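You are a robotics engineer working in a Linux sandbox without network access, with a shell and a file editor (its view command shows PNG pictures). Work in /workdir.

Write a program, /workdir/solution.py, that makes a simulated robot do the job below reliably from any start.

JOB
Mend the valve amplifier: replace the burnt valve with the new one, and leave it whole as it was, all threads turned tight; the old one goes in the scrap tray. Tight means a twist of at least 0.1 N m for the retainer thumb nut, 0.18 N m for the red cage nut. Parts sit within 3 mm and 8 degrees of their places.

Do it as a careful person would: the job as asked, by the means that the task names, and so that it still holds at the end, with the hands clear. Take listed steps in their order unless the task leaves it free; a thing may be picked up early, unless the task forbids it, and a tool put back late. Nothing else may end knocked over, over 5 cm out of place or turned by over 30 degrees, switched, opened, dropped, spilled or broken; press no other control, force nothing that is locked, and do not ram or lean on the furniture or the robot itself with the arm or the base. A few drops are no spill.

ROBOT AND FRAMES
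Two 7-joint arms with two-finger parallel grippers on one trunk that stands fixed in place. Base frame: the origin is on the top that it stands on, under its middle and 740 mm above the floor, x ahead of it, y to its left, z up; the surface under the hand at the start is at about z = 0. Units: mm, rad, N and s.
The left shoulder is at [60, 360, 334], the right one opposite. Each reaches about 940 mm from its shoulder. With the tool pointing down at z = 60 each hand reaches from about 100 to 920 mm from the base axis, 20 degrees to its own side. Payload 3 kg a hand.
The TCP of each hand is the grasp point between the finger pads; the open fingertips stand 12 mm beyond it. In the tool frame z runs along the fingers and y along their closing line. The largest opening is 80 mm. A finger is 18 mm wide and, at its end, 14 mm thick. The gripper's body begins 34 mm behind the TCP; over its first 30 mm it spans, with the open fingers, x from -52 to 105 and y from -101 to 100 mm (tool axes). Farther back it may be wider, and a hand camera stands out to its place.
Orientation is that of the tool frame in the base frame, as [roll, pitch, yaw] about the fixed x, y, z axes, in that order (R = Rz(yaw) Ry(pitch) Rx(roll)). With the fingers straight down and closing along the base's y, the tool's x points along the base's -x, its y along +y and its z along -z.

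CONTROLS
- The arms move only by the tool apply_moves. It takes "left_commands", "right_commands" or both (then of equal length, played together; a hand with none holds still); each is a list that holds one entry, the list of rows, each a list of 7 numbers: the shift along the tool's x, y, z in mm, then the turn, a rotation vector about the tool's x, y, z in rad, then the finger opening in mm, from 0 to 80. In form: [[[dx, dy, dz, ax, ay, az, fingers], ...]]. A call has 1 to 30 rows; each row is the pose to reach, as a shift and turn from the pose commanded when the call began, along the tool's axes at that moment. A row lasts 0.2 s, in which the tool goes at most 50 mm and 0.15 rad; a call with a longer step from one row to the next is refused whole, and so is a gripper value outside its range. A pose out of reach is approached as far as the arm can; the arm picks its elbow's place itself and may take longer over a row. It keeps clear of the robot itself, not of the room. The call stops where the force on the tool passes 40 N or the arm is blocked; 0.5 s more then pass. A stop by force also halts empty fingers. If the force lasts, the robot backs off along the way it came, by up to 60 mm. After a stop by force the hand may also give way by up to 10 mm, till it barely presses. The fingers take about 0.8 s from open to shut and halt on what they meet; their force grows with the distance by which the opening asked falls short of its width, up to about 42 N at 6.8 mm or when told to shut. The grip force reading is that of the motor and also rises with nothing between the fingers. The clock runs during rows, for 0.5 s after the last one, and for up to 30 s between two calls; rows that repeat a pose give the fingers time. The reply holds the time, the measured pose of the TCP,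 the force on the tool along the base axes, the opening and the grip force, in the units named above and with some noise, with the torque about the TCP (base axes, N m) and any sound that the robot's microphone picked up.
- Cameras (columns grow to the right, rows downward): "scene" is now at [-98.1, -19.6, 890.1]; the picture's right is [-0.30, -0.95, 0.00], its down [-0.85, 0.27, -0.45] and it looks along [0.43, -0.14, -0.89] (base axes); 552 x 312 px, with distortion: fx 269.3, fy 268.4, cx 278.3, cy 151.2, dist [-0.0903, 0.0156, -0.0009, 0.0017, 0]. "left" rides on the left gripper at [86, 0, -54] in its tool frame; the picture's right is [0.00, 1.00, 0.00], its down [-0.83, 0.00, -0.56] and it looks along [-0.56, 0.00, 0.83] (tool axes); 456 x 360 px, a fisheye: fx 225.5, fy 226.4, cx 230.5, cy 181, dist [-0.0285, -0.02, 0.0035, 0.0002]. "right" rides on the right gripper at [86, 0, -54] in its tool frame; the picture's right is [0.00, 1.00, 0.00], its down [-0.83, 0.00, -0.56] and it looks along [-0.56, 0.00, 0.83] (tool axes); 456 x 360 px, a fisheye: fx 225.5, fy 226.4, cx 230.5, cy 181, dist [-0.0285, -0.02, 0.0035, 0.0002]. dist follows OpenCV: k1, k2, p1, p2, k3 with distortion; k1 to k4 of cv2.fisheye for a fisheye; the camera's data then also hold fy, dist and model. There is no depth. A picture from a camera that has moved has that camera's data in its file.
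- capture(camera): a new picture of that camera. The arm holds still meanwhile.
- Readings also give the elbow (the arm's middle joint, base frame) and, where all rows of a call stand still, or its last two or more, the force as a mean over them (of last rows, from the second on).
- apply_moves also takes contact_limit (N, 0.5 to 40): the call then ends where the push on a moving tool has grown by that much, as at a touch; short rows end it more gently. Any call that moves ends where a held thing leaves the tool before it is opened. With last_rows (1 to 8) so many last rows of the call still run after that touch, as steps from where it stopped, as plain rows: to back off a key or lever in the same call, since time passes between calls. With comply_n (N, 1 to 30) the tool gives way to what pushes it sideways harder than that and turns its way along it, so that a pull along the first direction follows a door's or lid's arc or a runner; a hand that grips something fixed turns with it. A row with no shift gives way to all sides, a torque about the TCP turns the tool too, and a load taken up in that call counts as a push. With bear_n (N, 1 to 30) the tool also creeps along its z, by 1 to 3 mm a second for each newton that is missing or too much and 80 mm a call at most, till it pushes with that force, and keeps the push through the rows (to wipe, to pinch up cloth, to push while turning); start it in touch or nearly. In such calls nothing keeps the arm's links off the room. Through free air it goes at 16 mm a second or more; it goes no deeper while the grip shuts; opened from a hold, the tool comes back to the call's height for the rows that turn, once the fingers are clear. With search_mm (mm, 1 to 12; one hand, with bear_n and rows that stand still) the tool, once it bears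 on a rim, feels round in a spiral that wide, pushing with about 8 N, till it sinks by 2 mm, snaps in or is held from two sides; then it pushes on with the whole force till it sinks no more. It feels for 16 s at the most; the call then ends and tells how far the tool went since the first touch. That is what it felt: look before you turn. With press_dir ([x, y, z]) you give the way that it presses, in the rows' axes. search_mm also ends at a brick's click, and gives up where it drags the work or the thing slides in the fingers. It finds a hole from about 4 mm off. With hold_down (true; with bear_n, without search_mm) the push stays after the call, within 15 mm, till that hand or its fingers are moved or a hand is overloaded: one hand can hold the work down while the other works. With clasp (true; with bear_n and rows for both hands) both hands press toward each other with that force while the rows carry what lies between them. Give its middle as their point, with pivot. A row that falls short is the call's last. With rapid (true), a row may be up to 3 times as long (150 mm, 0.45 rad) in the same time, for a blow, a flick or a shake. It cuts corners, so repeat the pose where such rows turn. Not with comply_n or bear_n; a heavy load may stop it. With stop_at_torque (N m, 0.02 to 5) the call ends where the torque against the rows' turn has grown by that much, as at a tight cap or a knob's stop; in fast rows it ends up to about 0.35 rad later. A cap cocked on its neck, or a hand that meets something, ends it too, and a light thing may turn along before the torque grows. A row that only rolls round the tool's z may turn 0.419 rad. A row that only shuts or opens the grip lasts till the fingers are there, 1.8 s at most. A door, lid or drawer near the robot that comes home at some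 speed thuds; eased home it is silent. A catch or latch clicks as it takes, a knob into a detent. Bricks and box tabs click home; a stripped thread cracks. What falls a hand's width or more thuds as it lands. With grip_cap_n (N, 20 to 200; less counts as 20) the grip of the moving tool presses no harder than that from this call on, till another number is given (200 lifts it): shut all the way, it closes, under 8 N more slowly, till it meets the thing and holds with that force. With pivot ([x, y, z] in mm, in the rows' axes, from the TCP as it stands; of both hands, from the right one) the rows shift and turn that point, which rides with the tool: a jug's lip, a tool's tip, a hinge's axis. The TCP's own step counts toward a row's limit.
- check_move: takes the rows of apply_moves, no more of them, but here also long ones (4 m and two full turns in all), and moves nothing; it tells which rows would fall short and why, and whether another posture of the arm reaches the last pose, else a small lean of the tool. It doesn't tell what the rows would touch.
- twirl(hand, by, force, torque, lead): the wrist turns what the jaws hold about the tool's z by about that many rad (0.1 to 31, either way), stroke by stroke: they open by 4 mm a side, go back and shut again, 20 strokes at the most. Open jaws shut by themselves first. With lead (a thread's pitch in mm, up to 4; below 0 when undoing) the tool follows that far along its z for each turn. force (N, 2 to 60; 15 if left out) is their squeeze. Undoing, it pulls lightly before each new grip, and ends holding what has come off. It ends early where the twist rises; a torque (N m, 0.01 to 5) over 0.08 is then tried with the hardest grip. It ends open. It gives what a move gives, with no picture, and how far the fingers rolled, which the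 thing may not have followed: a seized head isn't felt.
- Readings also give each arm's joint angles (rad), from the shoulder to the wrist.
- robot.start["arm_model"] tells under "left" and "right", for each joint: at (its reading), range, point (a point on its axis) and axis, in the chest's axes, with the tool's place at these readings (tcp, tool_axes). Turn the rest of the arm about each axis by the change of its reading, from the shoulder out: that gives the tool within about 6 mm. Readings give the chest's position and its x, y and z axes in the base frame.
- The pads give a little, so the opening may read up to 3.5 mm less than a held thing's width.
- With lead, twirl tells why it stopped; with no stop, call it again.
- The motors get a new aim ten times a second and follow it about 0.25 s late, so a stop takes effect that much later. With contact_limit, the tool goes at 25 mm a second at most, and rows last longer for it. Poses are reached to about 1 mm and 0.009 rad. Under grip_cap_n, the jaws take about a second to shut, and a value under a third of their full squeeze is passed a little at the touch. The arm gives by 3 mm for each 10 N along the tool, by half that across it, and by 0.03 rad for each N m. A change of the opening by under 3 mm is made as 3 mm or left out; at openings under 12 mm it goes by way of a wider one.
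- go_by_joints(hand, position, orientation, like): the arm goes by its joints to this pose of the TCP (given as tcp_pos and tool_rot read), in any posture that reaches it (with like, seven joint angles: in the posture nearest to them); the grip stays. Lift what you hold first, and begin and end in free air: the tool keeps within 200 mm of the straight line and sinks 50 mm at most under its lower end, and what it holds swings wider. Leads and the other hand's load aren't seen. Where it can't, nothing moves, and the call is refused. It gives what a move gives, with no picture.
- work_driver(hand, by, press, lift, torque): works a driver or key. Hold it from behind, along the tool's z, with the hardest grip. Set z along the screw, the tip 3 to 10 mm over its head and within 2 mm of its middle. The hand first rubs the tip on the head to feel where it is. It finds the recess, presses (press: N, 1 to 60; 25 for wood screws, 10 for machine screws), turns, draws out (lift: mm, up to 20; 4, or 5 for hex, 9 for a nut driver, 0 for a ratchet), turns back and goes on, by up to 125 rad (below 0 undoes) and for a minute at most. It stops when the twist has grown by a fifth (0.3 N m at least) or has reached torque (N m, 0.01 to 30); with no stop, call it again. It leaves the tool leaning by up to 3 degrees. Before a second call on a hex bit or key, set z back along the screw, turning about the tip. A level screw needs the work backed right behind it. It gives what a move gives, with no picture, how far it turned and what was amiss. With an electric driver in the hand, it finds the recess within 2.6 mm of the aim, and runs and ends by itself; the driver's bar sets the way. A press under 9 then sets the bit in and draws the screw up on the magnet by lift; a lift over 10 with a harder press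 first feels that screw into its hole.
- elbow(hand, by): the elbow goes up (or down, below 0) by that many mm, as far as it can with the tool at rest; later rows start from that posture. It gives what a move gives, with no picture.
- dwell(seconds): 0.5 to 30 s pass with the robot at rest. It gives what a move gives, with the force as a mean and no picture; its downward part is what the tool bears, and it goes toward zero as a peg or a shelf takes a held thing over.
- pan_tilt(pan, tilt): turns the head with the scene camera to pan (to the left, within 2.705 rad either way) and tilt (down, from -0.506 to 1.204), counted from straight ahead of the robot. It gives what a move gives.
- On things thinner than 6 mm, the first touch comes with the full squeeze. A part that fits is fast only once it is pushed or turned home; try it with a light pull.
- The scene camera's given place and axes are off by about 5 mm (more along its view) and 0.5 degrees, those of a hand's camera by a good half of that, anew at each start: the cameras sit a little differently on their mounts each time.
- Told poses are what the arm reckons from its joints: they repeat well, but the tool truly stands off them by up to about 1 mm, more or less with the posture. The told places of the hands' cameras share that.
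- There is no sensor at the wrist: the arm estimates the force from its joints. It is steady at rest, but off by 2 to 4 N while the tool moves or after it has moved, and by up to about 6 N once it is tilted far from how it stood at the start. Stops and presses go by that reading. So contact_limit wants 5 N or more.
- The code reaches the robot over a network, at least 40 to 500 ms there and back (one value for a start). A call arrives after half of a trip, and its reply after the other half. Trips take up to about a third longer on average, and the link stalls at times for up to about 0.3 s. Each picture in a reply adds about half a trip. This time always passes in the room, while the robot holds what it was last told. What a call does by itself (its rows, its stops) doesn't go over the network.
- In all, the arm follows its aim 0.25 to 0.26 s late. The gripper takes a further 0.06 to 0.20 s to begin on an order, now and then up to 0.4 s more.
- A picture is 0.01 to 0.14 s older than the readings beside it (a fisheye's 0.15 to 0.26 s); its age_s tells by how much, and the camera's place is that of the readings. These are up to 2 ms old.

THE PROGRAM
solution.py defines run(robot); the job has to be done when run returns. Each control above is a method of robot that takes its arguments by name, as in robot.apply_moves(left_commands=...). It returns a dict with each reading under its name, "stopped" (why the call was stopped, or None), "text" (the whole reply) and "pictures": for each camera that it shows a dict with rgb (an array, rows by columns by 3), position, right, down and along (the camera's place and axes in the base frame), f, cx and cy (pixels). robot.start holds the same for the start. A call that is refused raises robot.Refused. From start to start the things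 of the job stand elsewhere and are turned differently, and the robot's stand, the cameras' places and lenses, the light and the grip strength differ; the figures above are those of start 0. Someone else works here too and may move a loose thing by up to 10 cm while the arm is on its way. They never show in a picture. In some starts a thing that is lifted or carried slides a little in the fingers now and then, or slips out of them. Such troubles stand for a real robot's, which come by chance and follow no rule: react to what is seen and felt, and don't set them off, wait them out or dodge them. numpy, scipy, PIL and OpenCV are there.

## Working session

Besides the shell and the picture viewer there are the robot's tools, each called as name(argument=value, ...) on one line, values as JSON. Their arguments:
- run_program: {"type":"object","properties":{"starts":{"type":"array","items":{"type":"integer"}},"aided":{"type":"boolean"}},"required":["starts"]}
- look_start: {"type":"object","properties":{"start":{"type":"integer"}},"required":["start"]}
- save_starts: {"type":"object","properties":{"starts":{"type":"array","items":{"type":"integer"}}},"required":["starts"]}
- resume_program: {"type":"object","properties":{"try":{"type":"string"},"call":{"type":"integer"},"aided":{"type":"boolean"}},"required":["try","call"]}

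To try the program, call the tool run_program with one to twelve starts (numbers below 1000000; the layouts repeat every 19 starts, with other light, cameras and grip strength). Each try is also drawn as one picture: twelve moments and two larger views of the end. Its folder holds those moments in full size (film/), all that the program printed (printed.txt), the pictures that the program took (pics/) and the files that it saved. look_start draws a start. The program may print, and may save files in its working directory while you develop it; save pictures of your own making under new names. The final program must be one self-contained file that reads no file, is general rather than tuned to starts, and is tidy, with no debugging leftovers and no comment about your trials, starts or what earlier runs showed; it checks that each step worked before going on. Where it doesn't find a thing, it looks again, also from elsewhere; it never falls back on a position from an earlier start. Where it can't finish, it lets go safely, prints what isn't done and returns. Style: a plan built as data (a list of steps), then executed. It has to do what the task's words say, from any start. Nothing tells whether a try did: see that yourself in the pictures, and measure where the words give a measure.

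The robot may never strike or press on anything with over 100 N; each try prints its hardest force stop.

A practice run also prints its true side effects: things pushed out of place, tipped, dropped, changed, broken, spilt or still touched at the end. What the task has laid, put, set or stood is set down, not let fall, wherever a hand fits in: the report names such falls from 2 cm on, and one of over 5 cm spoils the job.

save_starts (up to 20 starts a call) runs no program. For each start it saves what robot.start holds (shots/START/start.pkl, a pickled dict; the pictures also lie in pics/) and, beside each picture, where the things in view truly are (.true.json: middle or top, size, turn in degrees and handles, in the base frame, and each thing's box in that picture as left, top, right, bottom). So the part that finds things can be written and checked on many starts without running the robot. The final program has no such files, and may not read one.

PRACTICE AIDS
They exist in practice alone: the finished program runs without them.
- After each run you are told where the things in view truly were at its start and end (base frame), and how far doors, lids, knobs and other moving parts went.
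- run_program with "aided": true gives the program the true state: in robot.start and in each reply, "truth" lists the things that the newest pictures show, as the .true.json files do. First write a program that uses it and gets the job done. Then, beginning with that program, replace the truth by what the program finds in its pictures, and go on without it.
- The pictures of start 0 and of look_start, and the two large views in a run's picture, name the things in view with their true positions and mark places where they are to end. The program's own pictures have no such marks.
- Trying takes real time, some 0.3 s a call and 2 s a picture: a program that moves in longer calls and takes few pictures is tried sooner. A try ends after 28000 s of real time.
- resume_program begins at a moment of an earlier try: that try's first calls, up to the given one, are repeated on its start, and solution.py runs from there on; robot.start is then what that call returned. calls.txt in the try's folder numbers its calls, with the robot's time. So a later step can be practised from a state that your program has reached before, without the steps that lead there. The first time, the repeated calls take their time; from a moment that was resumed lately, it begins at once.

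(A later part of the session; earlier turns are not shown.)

```bash
cd /workdir && grep -n "Mishap" -B3 runs/015_start2/log.txt | grep -v "TRUE\|TEXT" | tail -24 | cut -c1-190; echo; grep "let_go_twist" runs/015_start2/log.txt | grep ">" | awk '{printf "%s ",$3}'; echo; grep "let_go_twist\|Mishap" runs/015_start12/log.txt | grep ">\|##" | awk '{printf "%s ",$3}'; echo;  grep -n "Mishap" -B4 runs/015_start12/log.txt | grep -v "TRUE\|TEXT" | cut -c1-190; grep -c crack runs/015_start*/log.txt; grep "HEARD" runs/015_start*/log.txt | cut -c1-200
```

```text
291-212 t351 undo.turn_nut.grip.fingers L [301.5, 14.9, 175.8] yaw 119 tilt 0 F [-2.6, 2.9, 0.9] Tz 0.1 w 26.5 27.1 {'grip_cap_n': 30}  
292-213 t354 undo.turn_nut.roll_to L [302.4, 16.1, 175.4] yaw -137 tilt 0 F [-0.6, 3.6, 2.5] Tz -0.36 w 26.0 25.4 {'stop_at_torque': 0.75} STOP stopped in row 6 (left hand): the force on the
294:## Mishap: stopped in row 6 (left hand): the force on the tool passed its limit at 40 N (the readings are from after the stop); the commanded pose is now the measured one.
--
312-229 t388 undo.turn_nut.wind_back L [302.0, 15.1, 175.2] yaw 119 tilt 0 F [-0.3, 2.6, 1.6] Tz 0.09 w 37.8 0.1 {'stop_at_torque': 0.75}  
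313-230 t389 undo.turn_nut.grip.fingers L [300.3, 14.0, 175.1] yaw 120 tilt 0 F [-3.5, 0.0, 1.5] Tz 0.04 w 26.8 26.9 {'grip_cap_n': 30}  
314-231 t392 undo.turn_nut.roll_to L [302.5, 19.3, 175.7] yaw -125 tilt 0 F [-4.5, 4.0, 1.6] Tz 0.13 w 25.8 23.0 {'stop_at_torque': 0.75} STOP stopped in row 7 (left hand): the torque grew b
315:## Mishap: stopped in row 7 (left hand): the torque grew by the amount asked; the commanded pose is now the measured one.
--
381-295 t548 lift_off.park.release.back_off L [596.9, 555.8, 130.9] yaw 0 tilt 0 F [1.7, 2.6, -1.8] Tz -0.07 w 72.0 0.0   
382-297 t553 lift_off.locate.overlook.move.travel L [641.8, 557.1, 277.5] yaw 0 tilt 13 F [1.9, 0.5, 1.1] Tz 0.14 w 72.0 0.1  STOP stopped in row 10 (left hand): the arm was blocked (hand on
384:## Mishap: stopped in row 10 (left hand): the arm was blocked (hand on something outside); the commanded pose is now the measured one.
--
387-299 t555 free_hands.back_off L [648.0, 556.4, 306.9] yaw 0 tilt 13 F [0.0, 2.0, -0.9] Tz 0.13 w 80.0 0.0   
388-301 t558 lift_off.locate.overlook.move.travel L [638.9, 556.7, 307.4] yaw 0 tilt 14 F [-0.8, 1.1, 0.2] Tz 0.11 w 80.0 0.1  STOP stopped in row 4 (left hand): the arm was blocked (hand on
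389:## Mishap: stopped in row 4 (left hand): the arm was blocked (hand on something outside); the commanded pose is now the measured one.
390-302 t558 free_hands.fingers L [639.0, 556.8, 307.5] yaw 0 tilt 14 F [-0.7, 1.0, 0.1] Tz 0.1 w 80.0 0.1   
391-303 t560 free_hands.back_off L [645.4, 556.2, 336.3] yaw 0 tilt 14 F [0.3, 0.6, -1.2] Tz 0.08 w 80.0 0.0   
392-305 t563 lift_off.locate.overlook.move.travel L [636.6, 556.7, 337.5] yaw 0 tilt 14 F [1.7, 1.8, -0.5] Tz 0.15 w 80.0 0.1  STOP stopped in row 4 (left hand): the arm was blocked (hand on
393:## Mishap: stopped in row 4 (left hand): the arm was blocked (hand on something outside); the commanded pose is now the measured one.
394-306 t563 free_hands.fingers L [636.6, 556.7, 337.4] yaw 0 tilt 14 F [2.5, 0.7, -1.5] Tz 0.1 w 80.0 0.0   
395-307 t565 free_hands.back_off L [643.7, 556.7, 366.5] yaw 0 tilt 14 F [1.9, 1.5, -1.5] Tz 0.09 w 80.0 0.1   
396-309 t567 lift_off.locate.overlook.move.travel L [633.0, 554.7, 369.1] yaw 0 tilt 15 F [1.9, 2.3, -1.3] Tz 0.23 w 80.0 0.3  STOP stopped in row 4 (left hand): the arm was blocked (hand on
397:## Mishap: stopped in row 4 (left hand): the arm was blocked (hand on something outside); the commanded pose is now the measured one.

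0.25 0.04 0.15 0.12 0.19 0.23 0.13 0.08 0.17 0.09 0.04 0.25 0.27 0.16 0.06 0.15 0.16 0.17 0.48 0.33 0.46 0.71 0.41 0.35 0.3 0.39 0.73 
0.15 -0.07 -0.04 -0.01 -0.01 0.06 0.1 stopped while 0.0 0.22 -0.05 0.2 0.43 0.17 0.28 0.33 -0.01 0.52 0.65 0.41 0.17 stopped 0.05 0.05 -0.05 0.01 0.19 -0.11 0.23 0.04 0.14 
130-79 t151 _crack.turn_nut.wind_back L [303.2, 12.3, 175.3] yaw -55 tilt 0 F [0.0, -1.5, 1.9] Tz -0.03 w 38.2 0.1 {'stop_at_torque': 0.75}  
131-80 t152 _crack.turn_nut.grip.fingers L [303.2, 12.3, 175.2] yaw -55 tilt 0 F [0.4, -1.3, 2.0] Tz 0.07 w 26.9 46.3 {'grip_cap_n': 200}  
132-81 t153 _crack.turn_nut.roll_to L [303.2, 12.5, 175.2] yaw -92 tilt 0 F [-0.6, 0.9, 1.7] Tz -0.23 w 25.3 45.4 {'stop_at_torque': 0.75} STOP stopped in row 2 (left hand): the torque grew 
134:## Mishap: stopped in row 2 (left hand): the torque grew by the amount asked; the commanded pose is now the measured one.
135-82 t154 free_hands.release.fingers L [303.1, 12.4, 175.3] yaw -92 tilt 0 F [-1.5, 0.4, 0.7] Tz 0.07 w 29.3 0.0  STOP stopped in row 1 (left hand): the force on the tool passed its limit 
137:## Mishap while freeing the hands: stopped in row 1 (left hand): the force on the tool passed its limit at 40 N (the readings are from after the stop); the commanded pose is now the meas
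--
252-179 t307 undo.turn_nut.roll_to L [306.0, 19.1, 175.5] yaw 39 tilt 0 F [8.4, 18.8, 3.0] Tz -0.2 w 26.0 26.4 {'stop_at_torque': 0.75}  
253-180 t311 undo.turn_nut.wind_back L [302.0, 12.7, 175.6] yaw 119 tilt 0 F [-0.3, -1.6, 0.4] Tz -0.12 w 38.0 0.1 {'stop_at_torque': 0.75}  
254-181 t313 undo.turn_nut.grip.fingers L [299.3, 11.3, 175.8] yaw 119 tilt 0 F [-9.8, -7.2, -1.4] Tz 0.08 w 27.2 26.4 {'grip_cap_n': 30}  
255-182 t315 undo.turn_nut.roll_to L [298.3, 15.5, 175.3] yaw -96 tilt 0 F [-2.3, 0.5, 3.7] Tz 0.07 w 27.2 26.5 {'stop_at_torque': 0.75} STOP stopped in row 8 (left hand): the force on the t
256:## Mishap: stopped in row 8 (left hand): the force on the tool passed its limit at 40 N (the readings are from after the stop); the commanded pose is now the measured one.
runs/015_start12/log.txt:147
runs/015_start2/log.txt:141
```

```bash
cd /workdir && grep -h "^SW\|^  P\|^  UP\|^EXC" runs/015_start2/log.txt | cut -c1-120 | tail -8; for s in 0 12; do grep TRUE runs/014_start$s/log.txt | grep -o "('nut', \[[0-9.]*, [-0-9.]*, 142.0\], [-0-9]*" | uniq | tail -6 | sort -u | tr '\n' ' '; echo; done; for s in 0 1 2 3 4 5; do grep -A1 " tight \|^more" runs/011_start$s/printed.txt | grep -v "^--\|^grip\|^open" | sed -e 's/ l \[.*yaw/ yaw/; s/ F \[.*\] Tz/ Tz/; s/stopped in row.*/STOP/; s/ t [0-9.]* / /' | cut -c1-110 | head -26 > /tmp/a$s; done; paste -d'|' /tmp/a1 /tmp/a4 | cut -c1-200
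```

```text
SW -1 -90 [ 0.483 -0.384 -0.257  2.55   1.639  1.314 -2.199] [1. 0. 0.] [ 0. -0.  0.] [ 30.1 399.  657.1] of: [1.396, -4
  P 30 [ 0.506 -0.332  0.04   2.339  1.243  0.916 -1.74 ] [ 0. -0.  0.] [-0.01  0.    0.  ]
  P -15 [ 0.574 -0.197 -0.157  2.498  2.026  1.433 -2.398] [ 0. -0.  1.] [ 0. -0. -0.]
  UP [ 0.361 -0.305  0.155  1.885  0.049  1.56  -1.847] [0. 0. 0.] -134.99999999999994
SW -1 -150 [ 0.475 -0.382 -0.248  2.546  1.635  1.318 -2.192] [ 0. -0.  0.] [-0. -0.  0.] [ 31.  398.1 657.2] of: [1.396
  P 30 [ 0.499 -0.332  0.047  2.339  1.244  0.916 -1.742] [ 1. -0.  1.] [-0.  0.  0.]
  P -15 [ 0.567 -0.199 -0.148  2.501  2.032  1.435 -2.396] [ 0. -0.  0.] [0. 0. 0.]
  UP [ 0.354 -0.305  0.162  1.883  0.047  1.559 -1.847] [ 1. -0.  1.] -134.99999999999994
('nut', [301.0, -183.0, 142.0], -149 ('nut', [302.0, -121.0, 142.0], -87 
('nut', [304.0, -22.0, 142.0], -90 ('nut', [304.0, -22.0, 142.0], 165 ('nut', [304.0, -84.0, 142.0], 75 
nutA tight 5.44 yaw -246.6 Tz 0.02 w 16.0 23.1  |nutA tight 4.90 yaw -54.6 Tz 0.05 w 16.0 22.4 STOP
nutA tight 6.22 yaw -246.6 Tz 0.14 w 16.0 23.6  |   TRUE [('red cage nut', [444, 362, 9], -145, 0), ('nut0', [304, -134, 143], 13, 0), ('nut1', [304, -134, 144
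nutA tight 6.30 yaw 7.1 Tz 0.11 w 16.0 23.9 STOP|more yaw -60.3 Tz 0.1 w 16.0 22.2  
   TRUE [('red cage nut', [394, 511, 9], 159, 0), ('nut0', [514, 511, 7], -45, 0), ('nut1', [253, 16, 142], -1|more yaw -66.0 Tz -0.11 w 16.0 22.6  
more yaw 1.4 Tz 0.17 w 16.0 24.6  |more yaw -71.8 Tz 0.03 w 16.0 23.0  
more yaw -4.4 Tz 0.21 w 16.3 25.1  |   TRUE [('red cage nut', [444, 362, 9], -145, 0), ('nut0', [304, -134, 143], -4, 0), ('nut1', [304, -134, 144
more yaw -10.1 Tz 0.2 w 16.7 26.8  |nutB tight 5.09 yaw -75.7 Tz -0.06 w 16.9 22.2 STOP
   TRUE [('red cage nut', [394, 511, 9], 159, 0), ('nut0', [514, 511, 7], -45, 0), ('nut1', [253, 16, 142], -1|   TRUE [('red cage nut', [444, 362, 9], -145, 0), ('nut0', [304, -72, 143], -29, 0), ('n
nutB tight 5.08 yaw -70.6 Tz 0.05 w 16.0 25.2 STOP|more yaw -81.5 Tz -0.19 w 16.9 23.3  
   TRUE [('red cage nut', [394, 511, 9], 159, 0), ('nut0', [253, 78, 143], -3, 0), ('nut1', [253, 16, 142], -1|more yaw -87.2 Tz -0.14 w 16.9 23.2  
more yaw -76.4 Tz 0.05 w 16.0 25.8  |more yaw -92.9 Tz -0.01 w 16.9 22.8  
more yaw -82.1 Tz 0.01 w 16.0 25.3  |   TRUE [('red cage nut', [444, 362, 9], -145, 0), ('nut0', [304, -72, 143], -46, 0), ('nut1', [304, -134, 143
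more yaw -87.8 Tz -0.05 w 16.0 25.2  |red tight 4.74 yaw 10.0 Tz -0.29 w 25.8 22.1 STOP
   TRUE [('red cage nut', [394, 511, 9], 159, 0), ('nut0', [253, 78, 143], -21, 0), ('nut1', [253, 16, 142], -|   TRUE [('red cage nut', [304, -38, 171], 79, 0), ('red bar magnet', [421, -383, 13], -9
red tight 5.44 yaw -238.0 Tz 0.15 w 25.5 25.7  |more yaw 4.3 Tz -0.17 w 25.8 22.4  
red tight 6.22 yaw -238.0 Tz 0.14 w 25.5 25.5  |more yaw -1.5 Tz -0.14 w 25.8 22.4  
red tight 6.29 yaw 16.5 Tz 0.23 w 25.8 21.5 STOP|more yaw -7.2 Tz -0.12 w 25.8 22.4  
   TRUE [('red cage nut', [253, 113, 170], -96, 0), ('red bar magnet', [371, -233, 13], -90, 0)]|   TRUE [('red cage nut', [304, -38, 171], 62, 0), ('red bar magnet', [421, -383, 13], -90, 0)]
more yaw 10.8 Tz 0.32 w 25.5 26.4  |
more yaw 5.1 Tz 0.45 w 25.5 25.9  |
more yaw -0.7 Tz 0.24 w 25.5 26.1  |
   TRUE [('red cage nut', [253, 113, 170], -111, 0), ('red bar magnet', [371, -233, 13], -90, 0)]|
```

```bash
cd /workdir; ls; ls dev runs; wc -l src/*; cat src/a_core.py
```

```text
__pycache__
dev
pics
runs
shots
solution.py
src
start0
dev:
aid.py
cam.py
core.py
e1.py
e2.py
e3.py
e4.py
e5.py
e6.py
e7.py
e8.py
e9.py
fake.py
kin.py
layouts.pkl
lg.sh
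lib.py
lib0.py
log.py
m1.png
m2.png
mk.sh
mont.py
mounts011.pkl
o.png
old
ov1.png
ov2.png
overview.py
room.py
show.py
spy.py
t1.py
t10.py
t11.py
t12.py
t13.py
t14.py
t15.py
t16.py
t2.py
t3.py
t4.py
t5.py
t6.py
t7.py
t8.py
t9.py
vis.py
x1.py
x2.py

runs:
002_start1
003_start0
004_start0
005_start0
006_start0
006_start2
007_start0
008_start0
009_start0
010_start0
010_start1
010_start2
010_start3
010_start4
010_start5
010_start6
010_start7
010_start8
010_start9
011_start0
011_start1
011_start2
011_start3
011_start4
011_start5
012_start0
013_start0
014_start0
014_start1
014_start12
014_start3
014_start9
015_start12
015_start2
  269 src/a_core.py
  169 src/b_vis.py
   38 src/c_room.py
  286 src/d_things.py
  217 src/e_bench.py
  454 src/f_job.py
 1433 total
"""Replace the burnt valve of the amplifier with the new one and put everything else back.

The left hand does the work, guided by its own camera. The right hand holds the new valve
while the left one changes its grip. Lengths are in mm, angles in rad, in the base frame.
"""
import itertools
import math
from dataclasses import dataclass

import cv2
import numpy as np
from scipy.optimize import least_squares, minimize
from scipy.spatial.transform import Rotation

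rad = math.radians
TURN = 2 * math.pi
UP = np.array([0.0, 0.0, 1.0])
TOOL_DOWN = np.diag([-1.0, 1.0, -1.0])
SHOULDERS = {"left": np.array([60.0, 360.0]), "right": np.array([60.0, -360.0])}
CAMERA = np.array([86.0, 0.0, -54.0])       # a hand's camera in its tool frame
TIP = 12.0                                  # the fingertips stand this far beyond the TCP
HARDEST = 200                               # the grip cap that leaves the full squeeze


class Trouble(Exception):
    """A step did not work out."""


class Slipped(Trouble):
    """What a hand held has left its fingers."""


# ---------------------------------------------------------------- geometry

def vec(*values):
    return np.array(values, float)


def heading(angle):
    return vec(math.cos(angle), math.sin(angle), 0.0)


def angle_of(direction):
    return math.atan2(direction[1], direction[0])


def wrap(angle, near=0.0):
    return near + (angle - near + math.pi) % TURN - math.pi


def turn(rotation_vector):
    return Rotation.from_rotvec(rotation_vector).as_matrix()


def rotvec(matrix):
    return Rotation.from_matrix(matrix).as_rotvec()


def roll_pitch_yaw(axes):
    yaw = angle_of(axes[:, 0])
    rest = turn(-UP * yaw) @ axes
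    return [math.atan2(-rest[1, 2], rest[1, 1]), math.atan2(-rest[2, 0], rest[0, 0]), yaw]


def level(point, z):
    return vec(point[0], point[1], z)


def apart(points, point):
    """Distance as seen from above."""
    return np.linalg.norm(points[..., :2] - point[:2], axis=-1)


def off_line(points, start, end):
    """Distance, as seen from above, from the stretch between two points."""
    way, offsets = (end - start)[:2], points[..., :2] - start[:2]
    share = np.clip(offsets @ way / (way @ way + 1e-9), 0, 1)
    return np.linalg.norm(offsets - share[..., None] * way, axis=-1)


def pointing_down(yaw, tilt=0.0):
    """Tool axes. At yaw 0 the fingers close along y, the camera toward the robot; tilt lifts the camera."""
    return turn(UP * yaw) @ TOOL_DOWN @ turn(vec(0, tilt, 0))


def swing_and_yaw(axes):
    """Split tool axes into a yaw about the vertical and the swing away from it that follows."""
    across = np.cross(-UP, axes[:, 2])
    size = np.linalg.norm(across)
    swing = across * math.atan2(size, -axes[2, 2]) / (size + 1e-12)
    return swing, angle_of(-turn(swing).T @ axes[:, 0])


def leg(start, start_axes, end, end_axes, step):
    """Poses along a straight line, close enough together to be rows."""
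    spin = rotvec(start_axes.T @ end_axes)
    count = max(1, math.ceil(np.linalg.norm(end - start) / step), math.ceil(np.linalg.norm(spin) / 0.145))
    return [(start + share * (end - start), start_axes @ turn(share * spin))
            for share in np.arange(1, count + 1) / count]


# ---------------------------------------------------------------- hands

class Hand:
    """One arm. It keeps the commanded pose (the aim), as all rows count from there."""

    WRIST = (rad(-186), rad(94))        # the left tool's yaw, counted from the arm's bearing
    CAUGHT = 0.75                       # no roll needs this much torque

    def __init__(self, robot, side):
        self.robot, self.side = robot, side
        self.sign = 1 if side == "left" else -1
        self.reply = robot.start
        self.opening = 80.0
        self.carried_width = None
        self.resync()

    def read(self, name):
        return np.array(self.reply[f"{self.side}_{name}"], float)

    @property
    def pos(self):
        return self.read("tcp_pos")

    @property
    def axes(self):
        return Rotation.from_euler("xyz", self.read("tool_rot")).as_matrix()

    @property
    def yaw(self):
        """The commanded yaw, unwrapped as the wrist stands."""
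        near = self.bearing(self.aim) + self.sign * self.read("joint angles")[6]
        return wrap(swing_and_yaw(self.aim_axes)[1], near)

    def resync(self):
        self.aim, self.aim_axes = self.pos, self.axes

    def bearing(self, point):
        return angle_of(point[:2] - SHOULDERS[self.side])

    def yaw_range(self, point):
        return sorted(self.bearing(point) + self.sign * end for end in self.WRIST)

    def can_turn_to(self, yaw, point):
        low, high = self.yaw_range(point)
        return low <= wrap(yaw, (low + high) / 2) <= high

    def play(self, rows, **options):
        """Run rows. Returns whether a touch that was asked for ended them."""
        rows = [[float(value) for value in row] for row in rows]
        self.reply = self.robot.apply_moves(**{self.side + "_commands": [rows]}, **options)
        stopped = self.reply["stopped"]
        self.opening = rows[-1][6]
        self.aim = self.aim + self.aim_axes @ rows[-1][:3]
        self.aim_axes = self.aim_axes @ turn(rows[-1][3:6])
        if stopped or "bear_n" in options:
            self.resync()
        if self.carried_width and ("held thing" in (stopped or "") or not self.holds(self.carried_width)):
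            self.carried_width = None
            raise Slipped(f"the {self.side} hand lost what it held")
        if stopped and not options.keys() & {"contact_limit", "bear_n"}:
            raise Trouble(stopped)
        return bool(stopped)

    def row_to(self, position, axes):
        return [*(self.aim_axes.T @ (position - self.aim)), *rotvec(self.aim_axes.T @ axes), self.opening]

    def follow(self, poses, **options):
        """Pass through (position, axes) poses, one to a row."""
        while poses:
            rows = [self.row_to(*pose) for pose in poses[:30]]
            rows = list(itertools.takewhile(lambda row: np.linalg.norm(row[3:6]) < 2.6, rows))
            poses = poses[len(rows):]
            if self.play(rows, **options):
                return True
        return False

    def go(self, position, axes=None, step=30.0, **options):
        axes = self.aim_axes if axes is None else axes
        return self.follow(leg(self.aim, self.aim_axes, position, axes, step), **options)

    def feel(self, position, step=2.5, limit=8):
        """Creep toward a place. Returns whether the hand met something on the way."""
        return self.go(position, step=step, contact_limit=limit)

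    def back_off(self, distance, step=25.0):
        self.go(self.aim - distance * self.aim_axes[:, 2], step=step)

    def route(self, position, axes, height):
        """Poses that lead up to a height, across (turning the way that the wrist allows) and down."""
        height = max(height, self.aim[2], position[2])
        start, end = level(self.aim, height), level(position, height)
        swing, yaw = swing_and_yaw(self.aim_axes)[0], self.yaw
        end_swing, end_yaw = swing_and_yaw(axes)
        end_yaw = wrap(end_yaw, np.mean(self.yaw_range(position)))
        angle = abs(end_yaw - yaw) + np.linalg.norm(end_swing - swing)
        count = max(1, math.ceil(apart(end, start) / 40), math.ceil(angle / 0.145))
        across = [(start + share * (end - start),
                   turn(swing + share * (end_swing - swing)) @ pointing_down(yaw + share * (end_yaw - yaw)))
                  for share in np.clip(np.arange(count + 2) / count, 0, 1)]
        near = level(position, min(height, position[2] + 36))
        return (leg(self.aim, self.aim_axes, start, self.aim_axes, 30) + across
                + leg(end, axes, near, axes, 30) + leg(near, axes, position, axes, 12))

    def reaches(self, poses):
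        rows = [[float(value) for value in self.row_to(*pose)] for pose in poses[::-3][::-1][-30:]]
        return "fall short" not in self.robot.check_move(**{self.side + "_commands": [rows]})["text"]

    def travel(self, position, axes, height):
        self.follow(self.route(position, axes, height))
        if np.linalg.norm(self.pos - self.aim) > 4:
            self.resync()

    def swing_to(self, position, axes, joints):
        self.reply = self.robot.go_by_joints(hand=self.side, position=position.tolist(),
                                             orientation=roll_pitch_yaw(axes), like=joints)
        self.resync()
        if np.linalg.norm(self.pos - position) > 10:
            raise Trouble(f"the {self.side} arm did not reach its posture")

    def settle(self, position, axes):
        """Take up a pose in free air exactly. The arm ignores tiny steps, so it comes from behind."""
        behind = position - 4 * axes[:, 2]
        for _ in range(3):
            self.follow(leg(self.aim, self.aim_axes, behind, axes, 25) + [(behind, axes)] + [(position, axes)] * 2)
            miss = self.pos - position
            if np.linalg.norm(miss) < 0.5:
                return
            self.aim = self.aim + 0.8 * miss
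        if np.linalg.norm(miss) > 3:
            raise Trouble(f"the {self.side} hand cannot take up its pose")

    def holds(self, width):
        return abs(self.read("grip_width") - width) < 4.5

    def fingers(self, opening, **options):
        self.carried_width = None
        self.play([[0, 0, 0, 0, 0, 0, opening]], **options)

    def grip(self, width, squeeze):
        """Shut the fingers. Returns whether they hold something that wide."""
        self.fingers(0, grip_cap_n=squeeze)
        self.carried_width = width if self.holds(width) else None
        return self.carried_width is not None

    def roll_rows(self, yaw, opening, lift=0.0):
        angle = yaw - self.yaw
        return [[0, 0, -lift, 0, 0, -part, opening]
                for part in np.linspace(0, angle, 1 + max(1, math.ceil(abs(angle) / 0.41)))[1:]]

    def roll_to(self, yaw):
        self.play(self.roll_rows(yaw, self.opening), stop_at_torque=self.CAUGHT)

    def wind_back(self, yaw, opening, height):
        """Open, take up the height and roll to a yaw."""
        self.carried_width, lift = None, height - self.aim[2]
        self.play([[0, 0, 0, 0, 0, 0, opening], [0, 0, -lift, 0, 0, 0, opening]]
                  + self.roll_rows(yaw, opening, lift), stop_at_torque=self.CAUGHT)
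        if np.linalg.norm(self.pos - self.aim) > 2.5:
            raise Trouble("the open fingers catch on something")

    def let_go_twist(self, opening):
        """Open the fingers. Returns the twist that they bore, free of the reading's offset."""
        held = self.read("wrist_torque")[2]
        self.fingers(opening)
        return held - self.read("wrist_torque")[2]

    def picture(self):
        return self.robot.capture(camera=self.side)["pictures"][self.side]
```

```bash
cd /workdir; cat src/b_vis.py src/c_room.py
```

```text
# ---------------------------------------------------------------- pictures

class View:
    """A picture with its camera. The mount is a small shift and turn of the camera in its own axes."""

    def __init__(self, picture, mount=np.zeros(6)):
        self.picture = picture
        self.rgb = picture["rgb"].astype(np.float32)
        told = np.array([picture["right"], picture["down"], picture["along"]], float).T
        told = Rotation.from_matrix(told).as_matrix()
        self.eye = np.array(picture["position"], float) + told @ mount[:3]
        self.axes = told @ turn(mount[3:])
        self.focal = vec(picture["f"], picture["fy"])
        self.centre = vec(picture["cx"], picture["cy"])

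    def project(self, points):
        """Pixels of points; those outside the lens's field get a pixel outside the picture."""
        seen = (np.asarray(points, float) - self.eye) @ self.axes
        k = self.picture["dist"]
        off_axis = np.hypot(seen[..., 0], seen[..., 1]) + 1e-9
        angle = np.arctan2(off_axis, seen[..., 2])
        if self.picture["model"] == "fisheye":
            bent = angle * np.polyval([k[3], k[2], k[1], k[0], 1], angle ** 2)
        else:
            bent = np.tan(angle) * np.polyval([k[4], k[1], k[0], 1], np.tan(angle) ** 2)
        pixels = seen[..., :2] * (bent / off_axis)[..., None] * self.focal + self.centre
        return np.where((angle < 1.0)[..., None], pixels, -100.0)

    def sees(self, points):
        """Whether points lie within the picture; of a hand's camera, in the part clear of the fingers."""
        height, width = self.rgb.shape[:2]
        pixels = self.project(points)
        bottom = 0.65 * height if self.picture["model"] == "fisheye" else height
        return ((pixels > 2) & (pixels < vec(width, bottom) - 2)).all(-1)

    def sample(self, points):
        """Colours at a grid of points, black where they are out of sight."""
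        pixels = self.project(points).astype(np.float32)
        return np.clip(cv2.remap(self.rgb, pixels[..., 0], pixels[..., 1], cv2.INTER_CUBIC), 0, 255)


class Chart:
    """A view laid flat on the level plane through a point: rows run along y, columns along x."""

    def __init__(self, view, middle, reach, cell):
        self.middle, self.cell, self.half = np.array(middle, float), cell, round(reach / cell)
        steps = np.arange(-self.half, self.half + 1) * cell
        self.points = self.middle + np.stack([*np.meshgrid(steps, steps), np.zeros((steps.size,) * 2)], -1)
        self.rgb = view.sample(self.points)
        self.seen = view.sees(self.points)

    def blur(self, layer, sigma):
        """A mean over the surroundings that leaves out what is out of sight."""
        weight = self.seen.astype(np.float32)
        return blur(layer * weight, sigma / self.cell) / np.maximum(blur(weight, sigma / self.cell), 0.05)

    def point(self, column, row):
        return self.middle + vec(column - self.half, row - self.half, 0) * self.cell

    def lookup(self, layer, points):
        cells = ((points - self.middle)[..., :2] / self.cell + self.half).astype(np.float32)
        cells = cells.reshape(1, -1, 2) if cells.ndim < 3 else cells
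        values = cv2.remap(layer, cells[..., 0], cells[..., 1], cv2.INTER_LINEAR, borderMode=cv2.BORDER_REPLICATE)
        return values.reshape(points.shape[:-1])


def redness(rgb):
    red, green, blue = np.moveaxis(rgb, -1, 0)
    return (red - green - 1.5 * np.abs(green - blue)) / (red + 25)


def yellowness(rgb):
    red, green, blue = np.moveaxis(rgb, -1, 0)
    return (np.minimum(red, 1.35 * green) - blue) / (red + 25)


def blur(image, sigma):
    return cv2.GaussianBlur(image, (0, 0), sigma)


def edge_field(rgb, sigma):
    """Edges as doubled-angle vectors, whose length levels off at 1 for a clear edge."""
    smooth = blur(np.log(rgb + 30), sigma)
    gx, gy = (cv2.Sobel(smooth, cv2.CV_32F, *order) * sigma / 8 for order in ((1, 0), (0, 1)))
    strength = (gx * gx + gy * gy).sum(-1)
    field = np.stack([(gx * gx - gy * gy).sum(-1), (2 * gx * gy).sum(-1)], -1)
    return field / (np.sqrt(strength + 1e-9) * (np.sqrt(strength) + 0.08))[..., None]


def circle(radius, x=0.0, y=0.0, span=math.pi):
    """An outline: rows of x, y and the direction across the edge, about a millimetre apart."""
    angles = np.linspace(-span, span, max(24, round(2 * span * radius)), endpoint=False)
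    return np.column_stack([x + radius * np.cos(angles), y + radius * np.sin(angles), angles])


def lengthwise(start, end, *offsets):
    return np.array([(x, sign * y, math.pi / 2) for x in np.arange(start, end + 0.1)
                     for y in offsets for sign in (-1, 1)])


def crosswise(reach, *places):
    return np.array([(x, y, 0.0) for x in places for y in np.arange(-reach, reach + 0.1)])


def placed(outline, x, y, yaw):
    """The outline's points in the plane and the doubled-angle vectors of its edges."""
    points = np.column_stack([outline[:, :2], np.zeros(len(outline))]) @ turn(UP * yaw).T + vec(x, y, 0)
    across = 2 * (outline[:, 2] + yaw)
    return points, np.column_stack([np.cos(across), np.sin(across)])


def match_outline(view, outline, around, reach, yaws, cell, likely=None):
    """The place and yaw at which a level outline lies best on the picture's edges, and how well (to 1)."""
    size = np.linalg.norm(outline[:, :2], axis=1).max()
    chart = Chart(view, around, reach + size + 4 * cell, cell)
    field = edge_field(chart.rgb, 1.5)
    half = math.ceil(size / cell) + 1
    bonus = 0.0 if likely is None else likely(chart)[half:-half, half:-half]
    best = (-np.inf, None)
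    for yaw in yaws:
        points, edges = placed(outline, 0, 0, yaw)
        xs, ys = (np.round(points[:, :2] / cell).astype(int) + half).T
        stamp = np.zeros((2 * half + 1, 2 * half + 1, 2), np.float32)
        np.add.at(stamp, (ys, xs), edges / len(edges))
        _, score, _, (column, row) = cv2.minMaxLoc(cv2.matchTemplate(field, stamp, cv2.TM_CCORR) + bonus)
        if score > best[0]:
            best = score, vec(*chart.point(column + half, row + half)[:2], yaw * size)
    layers = cv2.split(field)

    def misfit(pose):
        points, edges = placed(outline, pose[0], pose[1], pose[2] / size)
        return -np.mean(sum(chart.lookup(layer, points) * edge for layer, edge in zip(layers, edges.T)))

    fit = minimize(misfit, best[1], method="Nelder-Mead",
                   options={"initial_simplex": best[1] + cell * np.eye(4, 3), "xatol": 0.03})
    return level(fit.x, around[2]), fit.x[2] / size, -fit.fun


def peaks(chart, response, spacing, count):
    """The points of a chart's highest peaks, the highest first."""
    size = 2 * round(spacing / chart.cell) + 1
    tops = response == cv2.dilate(response, np.ones((size, size), np.uint8))
    return chart.points[tops][np.argsort(-response[tops])[:count]]


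def blobs(chart, mask):
    """The points of each connected patch of a mask, the largest first."""
    count, labels = cv2.connectedComponents(mask.astype(np.uint8))
    sizes = np.bincount(labels.ravel())
    return [chart.points[labels == label] for label in sorted(range(1, count), key=lambda n: -sizes[n])[:12]]


def fit_disc(view, guess, radius, colour):
    """The middle of a round top, from its far rim, where its colour gives way to the background."""
    middle, radii = np.array(guess, float), np.linspace(radius - 3.5, radius + 3.5, 36)
    for _ in range(4):
        angles = angle_of(middle - view.eye) + np.linspace(-1.6, 1.6, 48)
        spokes = np.column_stack([np.cos(angles), np.sin(angles), 0 * angles])
        tint = view.sample(middle + spokes[:, None] * radii[None, :, None]) @ colour
        inside, outside = tint[:, :6].mean(1, keepdims=True), tint[:, -6:].mean(1, keepdims=True)
        share = np.clip((tint - outside) / np.maximum(inside - outside, 5), 0, 1).mean(1)
        rim = (middle + spokes * (radii[0] + 7 * share)[:, None])[:, :2]
        fit = least_squares(lambda xy: np.linalg.norm(rim - xy, axis=1) - radius, middle[:2],
                            loss="cauchy", f_scale=0.25)
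        middle = level(fit.x, middle[2])
    sound = (np.abs(fit.fun) < 0.7) & (inside - outside > 12).ravel()
    return middle, sound.mean()


# ---------------------------------------------------------------- room for the hand

def solid(x_range, y_range, top):
    """Points on the sides and the top of a block that stands on the table."""
    xs, ys = (np.linspace(*span, 2 + int((span[1] - span[0]) / 8)) for span in (x_range, y_range))
    points = np.stack(np.meshgrid(xs, ys, np.linspace(2, top, 2 + int(top / 12))), -1).reshape(-1, 3)
    return points[np.isin(points[:, 0], x_range) | np.isin(points[:, 1], y_range) | (points[:, 2] == top)]


def columns(points, top, lean=np.zeros(3)):
    """Points on upright or leaning lines that rise from the table at the given places."""
    heights = np.linspace(2, top, 2 + int(top / 15))
    return (points * vec(1, 1, 0) + heights[:, None, None] * (UP + lean)).reshape(-1, 3)


def hand_blocks(opening):
    """The hand in its own axes: x from, x to, |y| from, |y| to, and how far along z each part reaches."""
    half = opening / 2
    return np.array([(-10.5, 10.5, half, half + 14, TIP), (-10.5, 10.5, half, half + 20, -8),
                     (-12, 12, half, half + 26, -15), (-21, 21, 0, 102, -34), (-52, 0, 0, 22, -38),
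                     (72, 115, 0, 16, -45), (0, 72, 0, 16, -58), (-50, 50, 0, 50, -105),
                     (-30, 30, 0, 92, -108), (-70, 70, 0, 70, -200)])


def clearance(position, axes, opening, obstacles):
    """The least gap between the obstacles' points and the hand on its way in along the fingers."""
    x, y, z = ((obstacles - position) @ axes).T
    y, blocks = np.abs(y), hand_blocks(opening)[:, :, None]
    gaps = np.stack([np.maximum(blocks[:, 0] - x, x - blocks[:, 1]),
                     np.maximum(blocks[:, 2] - y, y - blocks[:, 3]), z - blocks[:, 4]])
    return np.linalg.norm(np.maximum(gaps, 0), axis=0).min(initial=50.0)


def lowest_point(position, axes, opening):
    corners = [(x, y, z) for *xs, _, reach, z in hand_blocks(opening) for x in xs for y in (-reach, reach)]
    return (position + np.array(corners) @ axes.T)[:, 2].min()
```

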